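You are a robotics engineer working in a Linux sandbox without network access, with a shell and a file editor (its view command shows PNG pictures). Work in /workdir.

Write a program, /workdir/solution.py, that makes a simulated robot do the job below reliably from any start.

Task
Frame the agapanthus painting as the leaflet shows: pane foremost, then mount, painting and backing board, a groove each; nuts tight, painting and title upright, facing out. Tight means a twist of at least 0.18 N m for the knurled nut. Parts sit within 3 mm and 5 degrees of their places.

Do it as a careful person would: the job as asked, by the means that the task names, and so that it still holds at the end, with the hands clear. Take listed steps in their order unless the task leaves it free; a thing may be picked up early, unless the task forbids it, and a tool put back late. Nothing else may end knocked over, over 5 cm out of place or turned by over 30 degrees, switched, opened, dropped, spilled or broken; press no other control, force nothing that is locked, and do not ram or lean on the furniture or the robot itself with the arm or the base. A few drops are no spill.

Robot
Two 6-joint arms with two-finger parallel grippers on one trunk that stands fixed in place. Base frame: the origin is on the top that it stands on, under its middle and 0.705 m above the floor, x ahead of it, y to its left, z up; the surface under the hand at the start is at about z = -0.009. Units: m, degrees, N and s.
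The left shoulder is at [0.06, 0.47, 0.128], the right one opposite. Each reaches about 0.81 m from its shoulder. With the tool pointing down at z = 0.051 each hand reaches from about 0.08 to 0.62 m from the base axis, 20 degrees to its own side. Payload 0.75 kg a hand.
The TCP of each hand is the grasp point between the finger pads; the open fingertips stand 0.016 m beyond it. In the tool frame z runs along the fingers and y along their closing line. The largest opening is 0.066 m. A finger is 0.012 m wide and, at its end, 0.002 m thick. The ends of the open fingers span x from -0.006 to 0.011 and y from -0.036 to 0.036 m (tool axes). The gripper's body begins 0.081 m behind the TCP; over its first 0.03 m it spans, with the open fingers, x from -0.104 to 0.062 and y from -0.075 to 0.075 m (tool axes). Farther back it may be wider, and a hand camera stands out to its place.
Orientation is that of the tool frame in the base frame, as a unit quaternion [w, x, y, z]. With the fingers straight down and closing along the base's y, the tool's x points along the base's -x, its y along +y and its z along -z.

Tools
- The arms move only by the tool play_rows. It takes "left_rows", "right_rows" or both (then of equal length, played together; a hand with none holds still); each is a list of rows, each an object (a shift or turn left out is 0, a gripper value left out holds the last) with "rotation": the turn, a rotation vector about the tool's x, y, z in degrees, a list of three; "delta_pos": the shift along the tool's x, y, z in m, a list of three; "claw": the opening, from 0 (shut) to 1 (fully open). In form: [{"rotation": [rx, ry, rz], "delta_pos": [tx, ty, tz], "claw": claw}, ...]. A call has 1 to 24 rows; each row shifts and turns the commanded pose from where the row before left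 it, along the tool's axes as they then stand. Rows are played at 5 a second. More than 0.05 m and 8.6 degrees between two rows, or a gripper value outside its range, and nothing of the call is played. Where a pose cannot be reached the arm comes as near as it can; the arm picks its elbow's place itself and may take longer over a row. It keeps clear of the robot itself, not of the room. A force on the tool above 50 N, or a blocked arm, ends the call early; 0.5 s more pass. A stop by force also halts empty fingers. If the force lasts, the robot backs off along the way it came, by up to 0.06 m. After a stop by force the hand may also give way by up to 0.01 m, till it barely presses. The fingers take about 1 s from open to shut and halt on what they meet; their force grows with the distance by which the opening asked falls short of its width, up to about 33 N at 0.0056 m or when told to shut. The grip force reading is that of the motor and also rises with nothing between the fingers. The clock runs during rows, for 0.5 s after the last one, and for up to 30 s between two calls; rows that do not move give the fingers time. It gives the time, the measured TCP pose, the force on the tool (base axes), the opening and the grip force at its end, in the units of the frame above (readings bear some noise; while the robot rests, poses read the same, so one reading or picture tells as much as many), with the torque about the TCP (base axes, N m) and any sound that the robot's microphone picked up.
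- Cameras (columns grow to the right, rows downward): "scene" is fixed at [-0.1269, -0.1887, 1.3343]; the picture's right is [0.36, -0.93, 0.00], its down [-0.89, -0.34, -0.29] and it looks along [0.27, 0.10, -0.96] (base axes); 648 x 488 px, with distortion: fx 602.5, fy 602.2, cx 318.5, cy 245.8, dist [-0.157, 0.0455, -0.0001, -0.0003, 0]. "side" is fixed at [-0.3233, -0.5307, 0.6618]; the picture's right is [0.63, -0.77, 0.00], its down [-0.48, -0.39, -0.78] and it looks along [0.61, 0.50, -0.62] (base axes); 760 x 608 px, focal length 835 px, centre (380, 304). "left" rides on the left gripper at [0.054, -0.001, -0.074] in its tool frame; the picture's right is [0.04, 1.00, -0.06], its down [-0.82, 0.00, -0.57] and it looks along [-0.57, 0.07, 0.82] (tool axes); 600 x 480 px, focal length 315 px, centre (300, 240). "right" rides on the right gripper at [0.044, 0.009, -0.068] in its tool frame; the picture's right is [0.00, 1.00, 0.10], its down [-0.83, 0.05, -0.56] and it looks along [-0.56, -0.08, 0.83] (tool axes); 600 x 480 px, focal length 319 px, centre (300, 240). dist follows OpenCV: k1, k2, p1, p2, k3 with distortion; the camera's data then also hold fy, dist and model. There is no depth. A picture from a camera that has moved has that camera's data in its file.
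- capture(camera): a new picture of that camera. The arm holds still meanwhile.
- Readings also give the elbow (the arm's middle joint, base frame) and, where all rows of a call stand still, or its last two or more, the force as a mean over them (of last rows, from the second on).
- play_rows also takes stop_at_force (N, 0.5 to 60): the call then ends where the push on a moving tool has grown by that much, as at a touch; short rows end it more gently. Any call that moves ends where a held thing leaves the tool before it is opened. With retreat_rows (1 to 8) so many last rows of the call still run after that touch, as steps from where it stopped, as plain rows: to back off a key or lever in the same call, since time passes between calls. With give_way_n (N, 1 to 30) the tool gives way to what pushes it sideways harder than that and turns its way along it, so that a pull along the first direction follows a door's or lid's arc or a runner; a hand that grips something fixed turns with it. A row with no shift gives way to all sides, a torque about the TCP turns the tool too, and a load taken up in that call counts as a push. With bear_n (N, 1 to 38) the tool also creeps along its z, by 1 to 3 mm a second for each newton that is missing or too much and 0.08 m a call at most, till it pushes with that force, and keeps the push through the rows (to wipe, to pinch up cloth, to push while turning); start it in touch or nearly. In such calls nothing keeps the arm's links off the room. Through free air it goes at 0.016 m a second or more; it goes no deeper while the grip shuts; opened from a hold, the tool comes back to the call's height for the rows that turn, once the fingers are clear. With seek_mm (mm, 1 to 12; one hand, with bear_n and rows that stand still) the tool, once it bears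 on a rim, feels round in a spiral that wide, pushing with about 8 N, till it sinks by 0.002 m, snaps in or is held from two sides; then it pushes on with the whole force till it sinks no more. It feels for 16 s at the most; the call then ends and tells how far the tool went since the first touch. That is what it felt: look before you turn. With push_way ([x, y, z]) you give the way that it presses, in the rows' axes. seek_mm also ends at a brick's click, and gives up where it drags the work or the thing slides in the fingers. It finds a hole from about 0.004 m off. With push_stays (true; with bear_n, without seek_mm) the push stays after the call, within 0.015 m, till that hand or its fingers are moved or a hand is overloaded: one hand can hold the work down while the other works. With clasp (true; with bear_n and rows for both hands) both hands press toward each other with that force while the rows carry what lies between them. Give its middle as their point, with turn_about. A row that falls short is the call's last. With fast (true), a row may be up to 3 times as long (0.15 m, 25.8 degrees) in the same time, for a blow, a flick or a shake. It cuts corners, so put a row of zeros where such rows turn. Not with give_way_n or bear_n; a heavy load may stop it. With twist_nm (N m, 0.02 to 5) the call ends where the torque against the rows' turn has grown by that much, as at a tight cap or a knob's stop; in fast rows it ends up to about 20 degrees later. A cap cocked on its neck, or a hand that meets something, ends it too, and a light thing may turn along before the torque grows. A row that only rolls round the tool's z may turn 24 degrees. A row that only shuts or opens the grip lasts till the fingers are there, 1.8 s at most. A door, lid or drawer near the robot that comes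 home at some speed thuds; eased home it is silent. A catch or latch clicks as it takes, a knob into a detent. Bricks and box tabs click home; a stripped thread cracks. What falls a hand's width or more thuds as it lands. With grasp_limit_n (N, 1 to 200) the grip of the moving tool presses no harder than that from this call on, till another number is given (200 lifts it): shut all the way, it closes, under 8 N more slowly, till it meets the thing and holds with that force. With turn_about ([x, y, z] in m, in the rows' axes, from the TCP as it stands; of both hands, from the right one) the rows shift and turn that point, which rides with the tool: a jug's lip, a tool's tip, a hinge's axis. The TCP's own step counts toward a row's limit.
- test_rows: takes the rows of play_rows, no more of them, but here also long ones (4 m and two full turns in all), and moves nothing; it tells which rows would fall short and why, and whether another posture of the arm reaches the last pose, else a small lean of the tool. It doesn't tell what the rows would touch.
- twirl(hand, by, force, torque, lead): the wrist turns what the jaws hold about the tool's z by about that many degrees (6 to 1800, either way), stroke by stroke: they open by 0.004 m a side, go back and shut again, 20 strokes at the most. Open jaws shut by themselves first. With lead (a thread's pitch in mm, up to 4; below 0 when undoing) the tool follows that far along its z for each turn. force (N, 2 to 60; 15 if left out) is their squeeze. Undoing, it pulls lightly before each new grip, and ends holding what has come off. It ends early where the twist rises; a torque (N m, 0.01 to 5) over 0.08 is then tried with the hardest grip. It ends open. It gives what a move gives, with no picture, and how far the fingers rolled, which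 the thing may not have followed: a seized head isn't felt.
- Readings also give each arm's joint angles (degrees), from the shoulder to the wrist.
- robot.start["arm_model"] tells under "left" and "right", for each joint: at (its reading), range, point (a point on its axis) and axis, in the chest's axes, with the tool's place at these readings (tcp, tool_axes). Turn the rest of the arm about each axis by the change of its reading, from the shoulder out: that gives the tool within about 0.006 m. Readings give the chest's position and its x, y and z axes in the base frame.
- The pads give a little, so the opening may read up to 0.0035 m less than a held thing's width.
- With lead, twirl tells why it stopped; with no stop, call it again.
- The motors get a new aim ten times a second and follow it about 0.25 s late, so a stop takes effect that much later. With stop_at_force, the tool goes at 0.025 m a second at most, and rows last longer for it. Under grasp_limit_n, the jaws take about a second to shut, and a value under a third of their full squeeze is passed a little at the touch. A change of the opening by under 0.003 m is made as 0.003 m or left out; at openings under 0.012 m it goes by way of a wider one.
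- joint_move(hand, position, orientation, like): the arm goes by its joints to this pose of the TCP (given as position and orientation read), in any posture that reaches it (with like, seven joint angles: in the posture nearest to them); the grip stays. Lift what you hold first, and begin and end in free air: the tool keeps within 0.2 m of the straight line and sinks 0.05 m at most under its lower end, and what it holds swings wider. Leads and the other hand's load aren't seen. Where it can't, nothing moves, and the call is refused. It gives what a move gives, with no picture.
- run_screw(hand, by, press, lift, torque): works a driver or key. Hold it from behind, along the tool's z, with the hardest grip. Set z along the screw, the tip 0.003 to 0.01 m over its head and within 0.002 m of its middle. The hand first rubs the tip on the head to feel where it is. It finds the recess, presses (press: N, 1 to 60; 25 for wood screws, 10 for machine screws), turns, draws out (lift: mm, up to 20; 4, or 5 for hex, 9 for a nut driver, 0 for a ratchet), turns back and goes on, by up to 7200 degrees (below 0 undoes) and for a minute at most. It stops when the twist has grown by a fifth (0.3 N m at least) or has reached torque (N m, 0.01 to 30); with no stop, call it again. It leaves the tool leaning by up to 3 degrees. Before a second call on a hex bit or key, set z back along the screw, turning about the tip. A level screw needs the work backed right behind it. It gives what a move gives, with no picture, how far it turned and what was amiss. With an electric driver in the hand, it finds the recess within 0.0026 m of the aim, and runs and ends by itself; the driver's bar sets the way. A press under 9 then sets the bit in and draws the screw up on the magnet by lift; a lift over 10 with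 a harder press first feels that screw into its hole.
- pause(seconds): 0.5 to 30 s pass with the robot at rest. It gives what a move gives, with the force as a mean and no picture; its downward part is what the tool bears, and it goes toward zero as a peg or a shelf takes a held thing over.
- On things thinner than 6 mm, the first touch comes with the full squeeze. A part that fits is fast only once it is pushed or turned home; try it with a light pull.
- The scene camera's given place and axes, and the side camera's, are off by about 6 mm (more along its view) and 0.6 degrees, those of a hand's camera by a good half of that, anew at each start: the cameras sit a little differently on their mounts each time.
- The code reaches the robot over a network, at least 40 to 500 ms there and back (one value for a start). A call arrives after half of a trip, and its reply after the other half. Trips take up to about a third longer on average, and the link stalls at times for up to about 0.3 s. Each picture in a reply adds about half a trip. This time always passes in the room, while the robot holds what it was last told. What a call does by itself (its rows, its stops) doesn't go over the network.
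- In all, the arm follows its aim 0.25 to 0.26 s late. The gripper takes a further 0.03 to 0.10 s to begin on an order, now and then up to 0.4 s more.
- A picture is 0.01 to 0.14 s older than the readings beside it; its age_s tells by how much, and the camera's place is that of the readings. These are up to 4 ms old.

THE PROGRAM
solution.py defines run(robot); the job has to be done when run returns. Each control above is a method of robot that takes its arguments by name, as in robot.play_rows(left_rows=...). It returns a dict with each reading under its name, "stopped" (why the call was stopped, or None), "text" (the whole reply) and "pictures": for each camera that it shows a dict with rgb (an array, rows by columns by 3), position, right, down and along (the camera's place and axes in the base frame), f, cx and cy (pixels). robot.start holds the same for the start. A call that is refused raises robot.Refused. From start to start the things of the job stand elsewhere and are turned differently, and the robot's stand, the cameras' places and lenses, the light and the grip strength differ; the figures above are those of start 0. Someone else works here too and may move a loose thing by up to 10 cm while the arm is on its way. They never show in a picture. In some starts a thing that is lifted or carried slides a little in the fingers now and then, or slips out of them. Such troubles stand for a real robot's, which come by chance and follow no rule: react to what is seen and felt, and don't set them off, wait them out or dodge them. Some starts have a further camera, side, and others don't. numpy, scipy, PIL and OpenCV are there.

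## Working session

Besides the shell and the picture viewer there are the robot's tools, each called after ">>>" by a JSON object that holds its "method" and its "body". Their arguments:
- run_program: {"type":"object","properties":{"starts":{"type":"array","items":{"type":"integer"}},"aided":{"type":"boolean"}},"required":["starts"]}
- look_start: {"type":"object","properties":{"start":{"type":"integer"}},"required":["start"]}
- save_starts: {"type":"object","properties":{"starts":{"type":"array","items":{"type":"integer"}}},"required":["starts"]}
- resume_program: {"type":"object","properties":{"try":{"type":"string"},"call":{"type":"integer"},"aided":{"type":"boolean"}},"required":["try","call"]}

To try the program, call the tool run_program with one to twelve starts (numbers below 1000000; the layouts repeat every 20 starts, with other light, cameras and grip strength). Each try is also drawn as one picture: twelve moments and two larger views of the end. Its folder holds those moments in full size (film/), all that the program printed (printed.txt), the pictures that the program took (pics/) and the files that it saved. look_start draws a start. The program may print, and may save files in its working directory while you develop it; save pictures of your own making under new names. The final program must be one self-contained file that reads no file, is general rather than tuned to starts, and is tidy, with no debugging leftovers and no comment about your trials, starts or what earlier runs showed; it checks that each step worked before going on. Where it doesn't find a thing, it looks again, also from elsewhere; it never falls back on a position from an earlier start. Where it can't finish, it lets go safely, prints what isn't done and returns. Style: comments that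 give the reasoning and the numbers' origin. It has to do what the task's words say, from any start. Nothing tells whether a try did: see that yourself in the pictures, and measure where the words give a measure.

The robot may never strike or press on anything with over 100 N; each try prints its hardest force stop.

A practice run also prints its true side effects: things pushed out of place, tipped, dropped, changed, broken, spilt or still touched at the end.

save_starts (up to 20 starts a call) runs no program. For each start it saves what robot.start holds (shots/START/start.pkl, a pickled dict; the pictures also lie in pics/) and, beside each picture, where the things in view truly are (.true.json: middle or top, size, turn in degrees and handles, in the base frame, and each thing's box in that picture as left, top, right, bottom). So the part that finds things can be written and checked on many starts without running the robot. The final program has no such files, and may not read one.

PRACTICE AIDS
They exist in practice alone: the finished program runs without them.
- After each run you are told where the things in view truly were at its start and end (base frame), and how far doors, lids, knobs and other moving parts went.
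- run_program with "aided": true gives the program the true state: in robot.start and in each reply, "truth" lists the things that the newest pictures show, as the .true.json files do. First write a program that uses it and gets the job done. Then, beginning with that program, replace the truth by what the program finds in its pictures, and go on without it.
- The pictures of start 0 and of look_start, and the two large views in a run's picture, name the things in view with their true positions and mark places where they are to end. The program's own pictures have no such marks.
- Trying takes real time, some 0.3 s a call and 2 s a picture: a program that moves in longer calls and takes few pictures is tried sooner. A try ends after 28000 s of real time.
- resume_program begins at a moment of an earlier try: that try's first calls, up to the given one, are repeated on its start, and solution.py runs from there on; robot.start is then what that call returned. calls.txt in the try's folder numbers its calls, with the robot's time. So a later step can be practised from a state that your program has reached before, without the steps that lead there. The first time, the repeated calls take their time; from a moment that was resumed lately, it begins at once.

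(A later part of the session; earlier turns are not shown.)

```bash
cd /workdir && wc -l src/*.py dev/*.py && cat src/a_geo.py
```

```text
   178 src/a_geo.py
   145 src/b_parts.py
   133 src/c_estimate.py
   270 src/d_vision.py
   293 src/e_arm.py
    92 src/f_find.py
   196 src/g_bench.py
    31 dev/crop.py
     5 dev/ed.py
    28 dev/exp1.py
    44 dev/exp2.py
    26 dev/exp3.py
    32 dev/exp4.py
    37 dev/exp5.py
    25 dev/fake.py
     9 dev/g.py
    21 dev/id1.py
    44 dev/id2.py
    46 dev/id3.py
    28 dev/id4.py
    39 dev/id5.py
   137 dev/ident.py
    40 dev/kin0.py
    19 dev/lag.py
    22 dev/lay.py
    13 dev/mont.py
    41 dev/mv0.py
    43 dev/off.py
    11 dev/pm.py
     9 dev/reach.py
    13 dev/rec.py
    10 dev/t0.py
    10 dev/t1.py
    17 dev/t2.py
    25 dev/t3.py
    24 dev/t_park.py
  2156 total
"""Frame the agapanthus painting with two soft-jointed arms.

The grooves leave about 1 mm of play, while the arms are read some degrees wrong and stick
and slip by millimetres. So the program
  * keeps one estimate (a Kalman filter) of the parts' places and of the arms' and cameras'
    errors, and feeds it by fitting the parts' edges to every picture,
  * lets the idle hand's camera watch each part just before it goes in, and
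  * closes the loop on the joint readings before every touch.
The steps follow the leaflet: backing board, painting, mount, pane, top rail, nuts, title.

Lengths are in metres and angles in radians, unless a table says mm. A pose is a 4 x 4 matrix.
"""
import itertools

import cv2
import numpy as np
from numpy.linalg import inv, norm
from scipy.spatial.transform import Rotation

MM = 1e-3
DEG = np.pi / 180
X, Y, Z = 0, 1, 2
SIDE = {'left': 1, 'right': -1}


class Trouble(Exception):
    """A step did not work out; the text tells what was seen or felt."""


# ------------------------------------------------------------------------------- geometry

def shift(x=0.0, y=0.0, z=0.0):
    pose = np.eye(4)
    pose[:3, 3] = x, y, z
    return pose


def turn(axis, angle):
    """The turn about one axis; an array of angles gives an array of poses."""
    i, j = (axis + 1) % 3, (axis + 2) % 3
    pose = np.zeros(np.shape(angle) + (4, 4))
    pose[..., axis, axis] = pose[..., 3, 3] = 1
    pose[..., i, i] = pose[..., j, j] = np.cos(angle)
    pose[..., j, i] = np.sin(angle)
    pose[..., i, j] = -pose[..., j, i]
    return pose


def from_vector(vector):
    """The pose for six numbers: a shift and a rotation vector."""
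    vector = np.array(vector, float)
    pose = np.zeros(vector.shape[:-1] + (4, 4))
    pose[..., :3, :3] = Rotation.from_rotvec(vector[..., 3:]).as_matrix()
    pose[..., :3, 3] = vector[..., :3]
    pose[..., 3, 3] = 1
    return pose


def to_vector(pose):
    rotation = Rotation.from_matrix(np.array(pose[..., :3, :3])).as_rotvec()
    return np.concatenate([pose[..., :3, 3], rotation], -1)


def carry(pose, points):
    """Points given in a pose's own axes, in the axes that the pose is given in."""
    points = np.asarray(points, float)
    offset = pose[..., None, :3, 3] if pose.ndim > 2 and points.ndim > 1 else pose[..., :3, 3]
    return points @ np.swapaxes(pose[..., :3, :3], -1, -2) + offset


def heading(pose):
    return np.arctan2(pose[..., Y, X], pose[..., X, X])


def wrap(angle):
    return (angle + np.pi) % (2 * np.pi) - np.pi


def pointing_down(yaw, tilt=0.0):
    """Tool axes with the camera's side toward yaw and the fingers leaning that way by tilt."""
    return turn(Z, yaw) @ turn(Y, -tilt) @ turn(X, np.pi)


def between(start, end, step):
    """Poses on the straight way from start (left out) to end; 0.2 m of lever count a turn."""
    way = to_vector(inv(start) @ end)
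    count = int(max(norm(way[:3]), 0.2 * norm(way[3:])) / step) + 1
    return start @ from_vector(np.arange(1, count + 1)[:, None] / count * way)


# ----------------------------------------------------------------------------- kinematics
# Link lengths as robot.start["arm_model"] gives them. Of the seven angles read, the third is
# a dummy, and the left arm counts its three rolling joints the other way round.

UPPER_ARM = (0.05955, 0.0, 0.3)
FOREARM = 0.3
HAND = 0.1997
# Some degrees inside the joints' ranges, and off the stretched elbow and the straight wrist,
# where the robot would choose another posture for the same row.
JOINT_LOW = np.array([-150, -98, 24, -168, 12, -171]) * DEG
JOINT_HIGH = np.array([150, 67, 165, 168, 123, 171]) * DEG
MAX_OPENING = 0.066
FINGERTIP = 0.0155          # beyond the TCP
PAD_MIDDLE = 0.0025         # along the tool's x: the fingers' ends span -6 to 11 mm


def shoulder(side):
    return np.array([0.06, 0.47 * SIDE[side], 0.128])


def links(side, q):
    """Poses of the upper arm, the forearm and the tool at joint angles q (..., 6)."""
    upper = shift(*shoulder(side)) @ turn(Z, q[..., 0]) @ turn(Y, q[..., 1])
    fore = upper @ shift(*UPPER_ARM) @ turn(Y, q[..., 2])
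    wrist = turn(Z, q[..., 3]) @ turn(Y, q[..., 4]) @ turn(Z, q[..., 5])
    return upper, fore, fore @ shift(z=FOREARM) @ wrist @ shift(z=HAND)


def tool_at(side, q):
    return links(side, q)[2]


def joints_for(side, tool):
    """Joint angles (elbow up, wrist bent down) for tool poses; see in_range for the reach."""
    wrist = tool[..., :3, 3] - HAND * tool[..., :3, Z] - shoulder(side)
    upper, crank = norm(UPPER_ARM), np.arctan2(UPPER_ARM[X], UPPER_ARM[Z])
    cosine = ((wrist ** 2).sum(-1) - upper ** 2 - FOREARM ** 2) / (2 * upper * FOREARM)
    bend = np.arccos(np.clip(cosine, -1, 1))
    q0 = np.arctan2(wrist[..., Y], wrist[..., X])
    q1 = (np.arctan2(np.hypot(wrist[..., X], wrist[..., Y]), wrist[..., Z]) - crank
          - np.arctan2(FOREARM * np.sin(bend), upper + FOREARM * np.cos(bend)))
    q2 = bend + crank
    rest = np.swapaxes(turn(Z, q0) @ turn(Y, q1 + q2), -1, -2) @ tool
    return np.stack([q0, q1, q2, np.arctan2(rest[..., Y, Z], rest[..., X, Z]),
                     np.arccos(np.clip(rest[..., Z, Z], -1, 1)),
                     np.arctan2(rest[..., Z, Y], -rest[..., Z, X])], -1)


def joint_room(q):
    """The angle left to the nearest end of a joint's range, or till the block on the back
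    of the hand (42 degrees off its axis, seen from the wrist) comes down on the forearm."""
    apart = np.arccos(-np.cos(42 * DEG) * np.cos(q[..., 4])
                      - np.sin(42 * DEG) * np.sin(q[..., 4]) * np.cos(q[..., 5]))
    return np.minimum(np.minimum(q - JOINT_LOW, JOINT_HIGH - q).min(-1), apart - 30 * DEG)


def in_range(q):
    return joint_room(q) >= 0


def hand_balls(opening):
    """Balls (x, y, z, radius; tool axes) that cover the gripper, the fingers first.

    The fingers are wedges that widen from the tip; their outline is measured in the hand
    cameras' pictures, the body's is from the robot's description (all in mm).
    """
    finger = [(-1, 1, 12, 3.5), (6, 1, 12, 3.5), (-2.5, 2.5, 4, 4.5), (7, 2.5, 4, 4.5),
              (-4, 4.5, -6, 6), (7.5, 4.5, -6, 6), (-6, 7, -18, 8), (8, 7, -18, 8),
              (-11, 10, -33, 11), (9, 10, -33, 11), (-19, 11, -52, 15), (11, 11, -52, 15)]
    fingers = [(x, sign * (opening / 2 / MM + y), z, radius)
               for x, y, z, radius in finger for sign in (1, -1)]
    slide = [(0, y, -88, 28) for y in (-52, -26, 0, 26, 52)]
    body = [(50, 0, -78, 20), (38, 0, -105, 26), (-83, 0, -108, 34), (-45, 0, -115, 30),
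            (0, 0, -120, 40), (0, 0, -160, 40), (0, 0, -200, 42)]
    return np.array(fingers + slide + body) * MM


FINGER_BALLS = 24
UPPER_BALLS = np.array([(0, 0, 0.14, 0.045), (0, 0, 0.22, 0.045), (0.005, 0, 0.29, 0.05)])
FORE_BALLS = np.array([(0, 0, z, radius) for z, radius in
                       ((0, 0.055), (0.06, 0.042), (0.12, 0.04), (0.18, 0.045), (0.24, 0.045))])


def arm_balls(side, q, on_tool):
    """Centres (..., n, 3) and radii (n) of the balls on the tool and those that cover the arm."""
    groups = list(zip(links(side, q), (UPPER_BALLS, FORE_BALLS, on_tool)))[::-1]
    return (np.concatenate([carry(pose, balls[:, :3]) for pose, balls in groups], -2),
            np.concatenate([balls[:, 3] for _, balls in groups]))
```

```bash
cd /workdir && cat src/b_parts.py src/c_estimate.py
```

```text
# ---------------------------------------------------------------------------------- parts
# The kit's proportions in mm, measured by fitting edges in many views. The whole kit comes
# a little larger or smaller, across and in height apart; the estimate finds those two factors.
# A part's own X runs along its length, its front looks toward -Y, and Z = 0 is its underside.

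BASE_TOP = 21.45
POST_X, POST_Y, POST_TOP = (69.1, 92.0), (-15.3, 20.5), 131.9
GROOVE_END = 75.9
GROOVE_Y = {'pane': -7.9, 'mount': -0.9, 'painting': 6.1, 'backing board': 13.1}
SILL_TOP = 31.0
STUD_X, STUD_Y, STUD_TOP = 82.7, 2.6, 161.2
TITLE_Y = -31.9
SHEET_X, SHEET_TOP = 75.0, 105.0
TITLE_X, TITLE_TOP = 28.0, 24.0
HALF_THICKNESS = 1.5
RAIL_X, RAIL_Y, RAIL_TOP = 92.1, 18.0, 18.0
NUT_RADIUS, NUT_TOP = 12.3, 18.0
RACK_TOP, RACK_SLOT_Y, RACK_FLOOR = 19.55, 45.3, 5.0
HOLDER_TOP, HOLDER_FLOOR = 11.75, 4.0
FOOT = 0.6                  # so much of a standing part's side is lost in the table's cover


def outline(xs, ys, z):
    corners = [(xs[0], ys[0], z), (xs[1], ys[0], z), (xs[1], ys[1], z), (xs[0], ys[1], z)]
    return list(zip(corners, corners[1:] + corners[:1]))


def uprights(xs, ys, zs):
    return [((x, y, zs[0]), (x, y, zs[1])) for x in xs for y in ys]


def block(xs, ys, zs):
    return outline(xs, ys, zs[0]) + outline(xs, ys, zs[1]) + uprights(xs, ys, zs)


def ring(x, y, z, radius, count=8):
    """A polygon whose sides touch the circle at their middles, where they are sampled."""
    radius = radius / np.cos(np.pi / count)
    corners = [(x + radius * np.cos(angle), y + radius * np.sin(angle), z)
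               for angle in np.linspace(0, 2 * np.pi, count + 1)]
    return list(zip(corners, corners[1:]))


def both(half):
    return -half, half


class Shape:
    """Edges to look for, and boxes (x range, y range, z range) that hide and collide."""

    def __init__(self, edges, boxes, clear=False):
        self.edges = np.array(edges, float) * MM
        self.boxes = np.sort(np.array(boxes, float), -1).swapaxes(1, 2) * MM
        self.low, self.high = self.boxes[:, 0].min(0), self.boxes[:, 1].max(0)
        self.clear = clear

    def edges_from(self, eye):
        return self.edges


class Round(Shape):
    """An upright cylinder. It glitters, so only its outline against the background counts."""

    def __init__(self, radius, height):
        rims = [ring(0, 0, z, radius - 0.3, 16) for z in (FOOT / 2, height)]    # mid-knurl
        super().__init__(rims[0] + rims[1], [(both(radius), both(radius), (0, height))])

    def edges_from(self, eye):
        radius, height = self.high[X], self.high[Z]
        lower, upper = np.split(self.edges, 2)
        outward = lower.mean(1)[:, :2]
        facing = ((eye[:2] - outward) * outward).sum(1) > 0
        edges = [*lower[facing != (eye[Z] < 0)], *upper[facing != (eye[Z] > height)]]
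        if norm(eye[:2]) > radius:
            for sign in (1, -1):
                angle = np.arctan2(eye[Y], eye[X]) + sign * np.arccos(radius / norm(eye[:2]))
                edges += uprights([radius * np.cos(angle)], [radius * np.sin(angle)], (0, height))
        return np.array(edges)


def frame_shape():
    base = both(110), both(47.5), (FOOT, BASE_TOP)
    sill = both(POST_X[0]), POST_Y, (BASE_TOP, SILL_TOP)
    lip = both(POST_X[0]), (POST_Y[0], -10.9), (BASE_TOP, 38.0)
    boxes = [base, sill, lip]
    edges = block(*base) + outline(both(28.9), (TITLE_Y - 2.1, TITLE_Y + 2.1), BASE_TOP)
    edges += outline(both(POST_X[1]), POST_Y, BASE_TOP)
    edges += [((-POST_X[0], y, z), (POST_X[0], y, z))
              for y, z in ((POST_Y[1], SILL_TOP), (lip[Y][0], lip[Z][1]), (lip[Y][1], lip[Z][1]))]
    for end in (1, -1):
        inner, outer, bottom = end * POST_X[0], end * POST_X[1], end * GROOVE_END
        stud = end * STUD_X
        boxes += [((inner, outer), POST_Y, (BASE_TOP, POST_TOP)),
                  ((stud - 3, stud + 3), (STUD_Y - 3, STUD_Y + 3), (POST_TOP, STUD_TOP))]
        edges += uprights((inner, outer), POST_Y, (lip[Z][1], POST_TOP))
        edges += outline((inner, outer), POST_Y, POST_TOP)[:3]
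        for y in GROOVE_Y.values():
            edges += [((bottom, y - 2.85, POST_TOP), (bottom, y + 2.85, POST_TOP))]
            edges += uprights([inner], (y - 1.8, y + 1.8), (43, POST_TOP - 12))
    return Shape(edges, boxes)


def stand_shape(half_x, half_y, top, screw_x, slots=()):
    """A rack or the title's holder: a slotted board with two screw heads."""
    board = both(half_x), both(half_y), (FOOT, top)
    edges = block(*board) + [edge for x in both(screw_x) for edge in ring(x, 0, top + 1.1, 2.9)]
    for y in slots:
        edges += outline(both(77.8), (y - 2.7, y + 2.7), top)
    return Shape(edges, [board])


def plate_shape(half_x, top, clear=False):
    plate = both(half_x), both(HALF_THICKNESS), (0, top)
    return Shape(block(*plate), [plate], clear)


def mount_shape():
    faces, window_x, window_z = both(HALF_THICKNESS), 55.5, (18.0, 87.0)
    bars = [(both(SHEET_X), faces, zs) for zs in ((0, window_z[0]), (window_z[1], SHEET_TOP))]
    bars += [((end * window_x, end * SHEET_X), faces, (0, SHEET_TOP)) for end in (1, -1)]
    edges = block(both(SHEET_X), faces, (0, SHEET_TOP)) + block(both(window_x), faces, window_z)
    return Shape(edges, bars)


def rail_shape():
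    bar = both(RAIL_X), both(RAIL_Y), (FOOT / 2, RAIL_TOP)
    holes = [edge for x in both(STUD_X) for edge in ring(x, 0, RAIL_TOP, 3.2)]
    return Shape(block(*bar) + holes, [bar])


RACK = stand_shape(87.1, 60.4, RACK_TOP, 60.2, both(RACK_SLOT_Y))
NUT = Round(NUT_RADIUS, NUT_TOP)
SHAPES = {
    'frame': frame_shape(), 'left rack': RACK, 'right rack': RACK, 'rail': rail_shape(),
    'holder': stand_shape(45, 11.9, HOLDER_TOP, 38), 'mount': mount_shape(),
    'painting': plate_shape(SHEET_X, SHEET_TOP), 'backing board': plate_shape(SHEET_X, SHEET_TOP),
    'title': plate_shape(TITLE_X, TITLE_TOP), 'first nut': NUT, 'second nut': NUT,
    'pane': plate_shape(SHEET_X, SHEET_TOP, clear=True),
}
RACKS = ('left rack', 'right rack')
NUTS = ('first nut', 'second nut')
LOOSE = ('frame', 'rail') + NUTS    # the racks and the holder are screwed down
SHEETS = ('backing board', 'painting', 'mount', 'pane')     # in the leaflet's order


# ------------------------------------------------------------------------------- estimate

def spread(shifts_mm, turns_deg):
    """Standard deviations for a pose; one number stands for all three axes."""
    return np.r_[np.broadcast_to(shifts_mm, 3) * MM, np.broadcast_to(turns_deg, 3) * DEG]


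class Estimate:
    """An extended Kalman filter. Its models are functions of the state that take whole
    arrays of states, so one call gives all the derivatives."""

    PROBE = 1e-3            # standard deviations, for the derivatives

    def __init__(self):
        self.x, self.cov = np.zeros(0), np.zeros((0, 0))
        self.size_slot = self.unknowns([0.05, 0.08])

    def unknowns(self, deviations):
        slot = slice(len(self.x), len(self.x) + len(deviations))
        self.x = np.pad(self.x, (0, len(deviations)))
        self.cov = np.pad(self.cov, (0, len(deviations)))
        self.cov[slot, slot] = np.diag(np.square(deviations))
        return slot

    def size(self, x=None):
        """The kit's scale along X, Y and Z."""
        return 1 + (self.x if x is None else x)[..., self.size_slot][..., [0, 0, 1]]

    def scaled(self, point_mm, x=None):
        """The shift to a point of the parts' tables, at the kit's true size."""
        point = self.size(x) * point_mm * MM
        return from_vector(np.concatenate([point, 0 * point], -1))

    def snapshot(self):
        return self.x.copy(), self.cov.copy()

    def restore(self, snapshot):
        self.x, self.cov = snapshot[0].copy(), snapshot[1].copy()

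    def slopes(self, model):
        """A square root of the covariance, and the model's change along each of its columns."""
        values, vectors = np.linalg.eigh(self.cov)
        root = vectors * np.sqrt(np.maximum(values, 0))
        outputs = model(self.x + self.PROBE * np.vstack([0 * self.x, root.T]))
        return root, (outputs[1:] - outputs[0]).reshape(len(root), -1).T / self.PROBE

    def modes(self, model, count):
        """The ways of changing the state by one deviation that change the model most."""
        root, slopes = self.slopes(model)
        ways = np.linalg.eigh(slopes.T @ slopes)[1][:, ::-1][:, :count]
        return root @ ways, slopes @ ways

    def absorb(self, modes, step, information):
        """Move by step along the modes, about which that much has been learnt."""
        unit = np.eye(len(step))
        self.x = self.x + modes @ step
        self.cov = self.cov - modes @ (unit - inv(unit + information)) @ modes.T

    def constrain(self, model, deviations):
        """Take in that the model's outputs are zero, within the given deviations."""
        modes, slopes = self.modes(lambda x: model(x) / deviations, len(deviations))
        information, step = slopes.T @ slopes, np.zeros(len(deviations))
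        for _ in range(3):
            miss = slopes @ step - model(self.x + modes @ step) / deviations
            step = np.linalg.solve(np.eye(len(step)) + information, slopes.T @ miss)
        self.absorb(modes, step, information)

    def fade(self, slot, kept, deviations):
        """Let these unknowns drift back toward their first spread; kept is the share that stays."""
        self.x[slot] *= kept
        self.cov[slot] *= kept
        self.cov[:, slot] *= kept
        self.cov[slot, slot] += (1 - kept ** 2) * np.diag(np.square(deviations))


class Body:
    """Anything with an uncertain pose. It rides on its parent: the table, a part or a hand."""

    def __init__(self, estimate, parent=None, base=None, deviations=(0,) * 6):
        self.estimate, self.parent = estimate, parent
        self.base = np.eye(4) if base is None else base
        self.slot, self.slack, self.pivot = estimate.unknowns(deviations), deviations, (0, 0, 0)

    def on_parent(self, x=None):
        return self.base @ from_vector((self.estimate.x if x is None else x)[..., self.slot])

    def pose(self, x=None):
        return self.parent.pose(x) @ self.on_parent(x) if self.parent else self.on_parent(x)

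    def put(self, parent, slack, where=None, pivot=(0, 0, 0)):
        """Ride on parent from now on, at where(state) or else where the body is now.

        slack tells how far it may be off that place, and how far it may slip later on.
        """
        estimate, where = self.estimate, where or self.pose

        def relative(x):
            return inv(parent.pose(x)) @ where(x)

        base = relative(estimate.x)
        root, slopes = estimate.slopes(lambda x: to_vector(inv(base) @ relative(x)))
        root[self.slot] = slopes
        estimate.x[self.slot], estimate.cov = 0, root @ root.T
        self.parent, self.base, self.slack, self.pivot = parent, base, slack, pivot
        self.loosen(slack)

    def loosen(self, deviations):
        """Allow for a chance move in the body's own axes, turning about its pivot."""
        lever = np.eye(6)
        lever[:3, 3:] = np.cross(self.pivot, np.eye(3)).T
        self.estimate.cov[self.slot, self.slot] += lever @ np.diag(np.square(deviations)) @ lever.T


class Thing(Body):
    """A part of the kit, or a stand. It has no parent while its place is not known."""

    def __init__(self, estimate, name):
        super().__init__(estimate)
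        self.name, self.shape = name, SHAPES[name]

    def stretched(self, x=None):
        """Takes the points of its shape to the base frame."""
        size = self.estimate.size(x)
        return self.pose(x) * np.concatenate([size, np.ones_like(size[..., :1])], -1)[..., None, :]

    def at(self, *point_mm, x=None):
        """The pose, with this thing's axes, of a point of the parts' tables."""
        return self.pose(x) @ self.estimate.scaled(point_mm, x)

    def middle(self):
        return carry(self.stretched(), (self.shape.low + self.shape.high) / 2)
```

```bash
cd /workdir && cat src/d_vision.py
```

```text
# --------------------------------------------------------------------------------- vision

TO_LUMA_CHROMA = np.array([[0.3, 0.59, 0.11], [0.7, -0.59, -0.11], [-0.3, -0.59, 0.89]])
TO_YELLOWNESS = np.array([[20, 50, -70], [-30, 30, 0], [4, 4, 0]])
DIRECTIONS = 8              # classes of edge direction in the coarse search
MARK_SPACING = 7            # px between the samples along an edge
GOOD_FIT = 0.55             # a right fit finds some 85 % of its edges, a wrong one under 40 %


def camera_pose(data):
    axes = Rotation.from_matrix(np.c_[data['right'], data['down'], data['along']])
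    return from_vector(np.r_[data['position'], axes.as_rotvec()])


def gradient(image):
    smooth = cv2.GaussianBlur(image.astype('f'), (0, 0), 0.7)
    return [cv2.Scharr(smooth, -1, 1 - axis, axis, scale=1 / 32) for axis in (X, Y)]


def ray_hits(eye, points, boxes, reach=1.0, skin=0.2 * MM):
    """Whether the rays from eye toward the points enter a box before reach times their length."""
    way = points - eye
    way = np.where(np.abs(way) < 1e-12, 1e-12, way)[:, None]
    first, second = (boxes[:, 0] + skin - eye) / way, (boxes[:, 1] - skin - eye) / way
    enter, leave = np.minimum(first, second).max(2), np.maximum(first, second).min(2)
    return ((enter < leave) & (enter < reach) & (leave > 0)).any(1)


def best_step(score, slopes, widths, draws):
    """Cross-entropy search along whitened modes, while the score is blurred less and less."""
    random = np.random.default_rng(0)
    count = slopes.shape[-1]
    steps = random.normal(size=(draws, count)) * random.uniform(0.2, 1.5, (draws, 1))
    metric = slopes.T @ slopes / len(slopes)
    for width in widths:
        best = steps[np.argsort(0.5 * (steps ** 2).sum(1) - score(steps, width))[:25]]
        scatter = np.linalg.cholesky(inv(metric / (0.4 * width) ** 2 + 3 * np.eye(count)))
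        steps = np.repeat(best, 30, 0)
        steps = np.vstack([best, steps + random.normal(size=steps.shape) @ scatter.T])
    return best[0]


class Marks:
    """Sample points on those edges of a thing that a picture should show."""

    def __init__(self, picture, thing, others=()):
        view = picture.view(thing)
        back = inv(view)
        edges = thing.shape.edges_from(back[:3, 3])
        rays = carry(view, edges)
        rays /= norm(rays, axis=2, keepdims=True)
        lengths = picture.focal[X] * norm(rays[:, 0] - rays[:, 1], axis=1)
        spacing = MARK_SPACING * (2 if thing.shape.clear else 1)    # faint edges: average more
        counts = np.where(lengths > 1.4, np.clip(np.round(lengths / spacing - 0.3), 1, 40), 0)
        edge = np.repeat(np.arange(len(edges)), counts.astype(int))
        place = np.concatenate([(np.arange(count) + 0.7) / (count + 0.4) for count in counts])
        along = edges[edge, 1] - edges[edge, 0]
        points = edges[edge, 0] + place[:, None] * along
        seen = carry(view, points)
        pixels = picture.project(seen)
        tangents = picture.project(carry(view, points + 1e-3 * along)) - pixels
        spans = norm(tangents, axis=1) + 1e-12
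        tangents /= spans[:, None]
        normals = np.c_[-tangents[:, Y], tangents[:, X]]
        metres = seen[:, Z] / picture.focal[X]

        def on_thing(offset):
            beside = seen + np.pad(normals, ((0, 0), (0, 1))) * offset * metres[:, None]
            return ray_hits(back[:3, 3], carry(back, beside), thing.shape.boxes, np.inf, 0)

        keep = picture.shows(seen)
        weights = np.ones(len(points))
        if thing.shape is not NUT:
            keep &= ~ray_hits(back[:3, 3], points, thing.shape.boxes)
            # A crease may not show at all, and close to the outline it would be taken for that.
            crease = on_thing(0.2) & on_thing(-0.2)
            keep &= ~crease | (on_thing(2.5) & on_thing(-2.5))
            weights[crease] = 0.5
        for other in others:
            if other is not thing and not other.shape.clear:
                into = inv(picture.view(other))
                keep &= ~ray_hits(into[:3, 3], carry(into, seen), other.shape.boxes)
        self.thing, self.count = thing, int(keep.sum())
        self.points, self.pixels, self.weights = points[keep], pixels[keep], weights[keep]
        self.tangents, self.normals = tangents[keep], normals[keep]
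        self.spans = np.minimum(spans * 1e3 / counts[edge], spacing)[keep]
        # A third of a pixel of noise and 0.2 mm of error in the shape; the marks of one edge
        # share their error, so that they count as three at most.
        self.noise = np.hypot(0.35, 0.2 * MM / metres[keep]) * (1.4 if thing.shape is NUT else 1)
        self.share = 1 / (1 + np.bincount(edge[keep], minlength=len(edges))[edge[keep]] / 3)
        middle = picture.project(carry(view, (thing.shape.low + thing.shape.high) / 2))
        outward = np.sign(((self.pixels - middle) * self.normals).sum(1))
        self.bleed = outward * (0.7 if thing.shape is NUT else 0)
        angles = np.arctan2(self.normals[:, Y], self.normals[:, X])
        self.directions = np.round(angles * DIRECTIONS / np.pi).astype(int) % DIRECTIONS


class Picture:
    """One picture, to be used before the arms move again."""

    def __init__(self, data, camera, robot_balls):
        self.rgb, self.camera, self.estimate = np.asarray(data['rgb']), camera, camera.estimate
        self.focal = np.array([data['f'], data.get('fy', data['f'])])
        self.centre = np.array([data['cx'], data['cy']]) - 0.5      # pixel middles are whole
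        self.distortion = data.get('dist')
        self.extent = np.array(self.rgb.shape[1::-1])
        self.gradient = gradient(self.rgb @ TO_LUMA_CHROMA.T)
        # Brass is told by its hue alone, which neither its glitter nor its shadow changes.
        self.brass_gradient = gradient(np.log(self.rgb + 12.0) @ TO_YELLOWNESS.T)
        self.edge_distances = None
        self.fits = {}          # for each thing, the share of its edges that was found
        self.robot_depth = np.full(self.rgb.shape[:2], np.inf, 'f')
        centres, radii = carry(inv(camera.pose()), robot_balls[0]), robot_balls[1] + 1.5 * MM
        for index in np.argsort(-centres[:, Z]):
            centre, radius = centres[index], radii[index]
            if centre[Z] > max(radius, 0.45 * norm(centre)):
                size = int(self.focal[X] * radius * norm(centre) / centre[Z] ** 2) + 2
                middle = tuple(int(value) for value in self.project(centre))
                cv2.circle(self.robot_depth, middle, size, float(centre[Z] - radius), -1)

    def view(self, thing, x=None):
        return inv(self.camera.pose(x)) @ thing.stretched(x)

    def project(self, points):
        flat = points[..., :2] / np.maximum(points[..., 2:], 0.01)
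        if self.distortion is not None:
            k1, k2, p1, p2, k3 = self.distortion
            square = np.minimum((flat ** 2).sum(-1, keepdims=True), 1.0)
            skew = 2 * (p2 * flat[..., :1] + p1 * flat[..., 1:])
            flat = (flat * (1 + square * (k1 + square * (k2 + square * k3)) + skew)
                    + square * [p2, p1])
        return flat * self.focal + self.centre

    def lookup(self, pixels):
        """Rows and columns for these pixel places, and whether they lie well in the picture."""
        whole = np.round(pixels).astype(int)
        inside = np.clip(whole, 3, self.extent - 4)
        return inside[..., Y], inside[..., X], (inside == whole).all(-1)

    def shows(self, points):
        """Whether points (camera axes) lie in the picture and are not hidden by the robot."""
        rows, columns, inside = self.lookup(self.project(points))
        return inside & (points[..., Z] > 0.03) & (points[..., Z] < self.robot_depth[rows, columns])

    def colours(self, points):
        """The colours at points of the base frame, and whether each point is in view."""
        seen = carry(inv(self.camera.pose()), points)
        rows, columns, _ = self.lookup(self.project(seen))
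        return self.rgb[rows, columns].astype(float), self.shows(seen)

    def nearness(self, pixels, directions, width):
        """From 1 on an edge of the same direction to 0 far off; 0.3 where nothing can be seen."""
        if self.edge_distances is None:
            gx, gy = self.gradient
            xx, yy, xy = (gx * gx).sum(2), (gy * gy).sum(2), (gx * gy).sum(2)
            angle, strength = np.arctan2(2 * xy, xx - yy) / 2, 20 * np.sqrt(xx + yy)
            edges = cv2.Canny((strength * np.cos(angle)).astype('i2'),
                              (strength * np.sin(angle)).astype('i2'), 60, 140, L2gradient=True)
            self.edge_distances = np.array([cv2.distanceTransform(
                ((edges == 0) | (np.cos(2 * (angle - k * np.pi / DIRECTIONS)) < 0.75)).astype('u1'),
                cv2.DIST_L2, 3) for k in range(DIRECTIONS)])
        rows, columns, inside = self.lookup(pixels)
        near = 1 / (1 + (self.edge_distances[directions, rows, columns] / width) ** 2)
        return np.where(inside & np.isinf(self.robot_depth[rows, columns]), near, 0.3)

    def crossings(self, marks, reach):
        """Where edges cross each mark's normal (px from the mark), and how strong they are."""
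        offsets = np.arange(-reach, reach + 0.1, 0.5)
        across = 0
        places = np.linspace(-0.4, 0.4, 7 if marks.thing.shape.clear else 3)
        slopes = self.brass_gradient if marks.thing.shape is NUT else self.gradient
        for place in places:
            start = marks.pixels + place * marks.spans[:, None] * marks.tangents
            grid = (start[:, None] + offsets[:, None] * marks.normals[:, None]).astype('f')
            for axis in (X, Y):
                across = across + (cv2.remap(slopes[axis], grid, None, cv2.INTER_CUBIC)
                                   * marks.normals[:, axis, None, None])
        # In units of the faintest edge that counts, in grey levels a pixel.
        size = norm(across, axis=2) / len(places) / (1.0 if marks.thing.shape.clear else 2.0)
        before, here, after = size[:, :-4], size[:, 2:-2], size[:, 4:]
        bulge = 2 * here - before - after
        peak = (here >= size[:, 1:-3]) & (here > size[:, 3:-1]) & (here > 1) & (bulge > 0)
        refined = offsets[2:-2] + np.clip((after - before) / np.maximum(2 * bulge, 1e-6), -0.5, 0.5)
        return refined, np.where(peak, np.minimum(here, 7), 0)

    def pixel_model(self, *all_marks):
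        return lambda x: np.concatenate([self.project(carry(self.view(marks.thing, x), marks.points))
                                         for marks in all_marks], -2)

    def align(self, things, others):
        """Bring things to within some pixels of their edges, if they may be farther off."""
        all_marks = [Marks(self, thing, others=others) for thing in things]
        if sum(marks.count for marks in all_marks) < 8:
            return
        model = self.pixel_model(*all_marks)
        every = slice(None, None, 1 + sum(marks.count for marks in all_marks) // 400)
        modes, slopes = self.estimate.modes(lambda x: model(x)[..., every, :], 8)
        doubt = np.sqrt(2 * (slopes ** 2).sum() / len(slopes))
        if doubt < 7:
            return
        pixels = model(self.estimate.x)[every]
        directions = np.concatenate([marks.directions for marks in all_marks])[every]
        weights = np.concatenate([marks.weights for marks in all_marks])[every]

        def score(steps, width):
            moved = pixels + (steps @ slopes.T).reshape(len(steps), -1, 2)
            return 2 * self.nearness(moved, directions, width) @ weights

        step = best_step(score, slopes, np.geomspace(min(doubt / 2, 10), 1.4, 7), 2500)
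        self.estimate.absorb(modes, step, slopes.T @ slopes / len(slopes) / 1.5 ** 2)

    def fit(self, thing, others, least=GOOD_FIT):
        """Fit a thing's edges, and take the result in if enough of them are found.

        Tells whether they were, or gives None if too little of the thing is in view.
        """
        self.fits[thing] = None
        estimate, before = self.estimate, self.estimate.snapshot()
        if not thing.shape.clear:
            self.align([thing], others)
        marks = Marks(self, thing, others=others)
        if marks.count < 8:
            estimate.restore(before)
            return None
        pixels = self.pixel_model(marks)

        def offsets(x):
            return ((pixels(x) - marks.pixels) * marks.normals).sum(-1)

        # A ninth mode changes no state: colour bleeds, so that a nut may look larger than it is.
        modes, slopes = estimate.modes(offsets, 8)
        modes, slopes = np.pad(modes, ((0, 0), (0, 1))), np.c_[slopes, marks.bleed]
        doubt = np.sqrt((slopes ** 2).sum(1))
        if marks.weights.sum() < min(4 + 2 * doubt.mean(), 14):     # a chance match is too likely
            estimate.restore(before)
            return None
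        found, strength = self.crossings(marks, np.clip(round(3 * doubt.max()), 7, 30))
        step, index = np.zeros(9), np.arange(marks.count)

        def score(steps, width):
            # A lone edge on a mark's normal is strong evidence, one among many is weak.
            blurred = cv2.GaussianBlur(strength, (0, 1), 2 * width)
            odds = np.log(0.3 + 0.7 * blurred / (strength.mean(1, keepdims=True) + 0.1))
            bins = np.round(2 * steps @ slopes.T).astype(int) + odds.shape[1] // 2
            return odds[index, bins.clip(0, odds.shape[1] - 1)] @ (marks.weights * marks.share ** 0.5)

        if doubt.mean() > 0.7:
            step = best_step(score, slopes, np.geomspace(max(doubt.mean() / 2, 1), 0.6, 5), 1500)
        for width in (3, 2.5, 2, 2, 1.7, 1.7):
            window = width * marks.noise
            misses = found - (offsets(estimate.x + modes @ step) + step[-1] * marks.bleed)[:, None]
            nearest = (np.log(strength + 1e-300) - 0.5 * (misses / window[:, None]) ** 2).argmax(1)
            miss = np.where(strength[index, nearest] > 0, misses[index, nearest], 1e3)
            weights = marks.weights * marks.share / (marks.noise * (1 + (miss / window) ** 2)) ** 2
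            information = (slopes.T * weights) @ slopes
            step = np.linalg.solve(np.eye(9) + information,
                                   (slopes.T * weights) @ (miss + slopes @ step))
        self.fits[thing] = np.average(np.abs(miss) < 2 * marks.noise, weights=marks.weights)
        if self.fits[thing] < least:
            estimate.restore(before)
            return False
        # From afar, neighbouring edges blur into one, so such a picture is trusted less.
        far = np.median(carry(self.view(thing), marks.points)[:, Z]) / self.focal[X] / MM
        estimate.absorb(modes, step, information / max(far, 1) ** 3)
        return True

    def confirms(self, thing):
        return (self.fits.get(thing) or 0) >= GOOD_FIT
```

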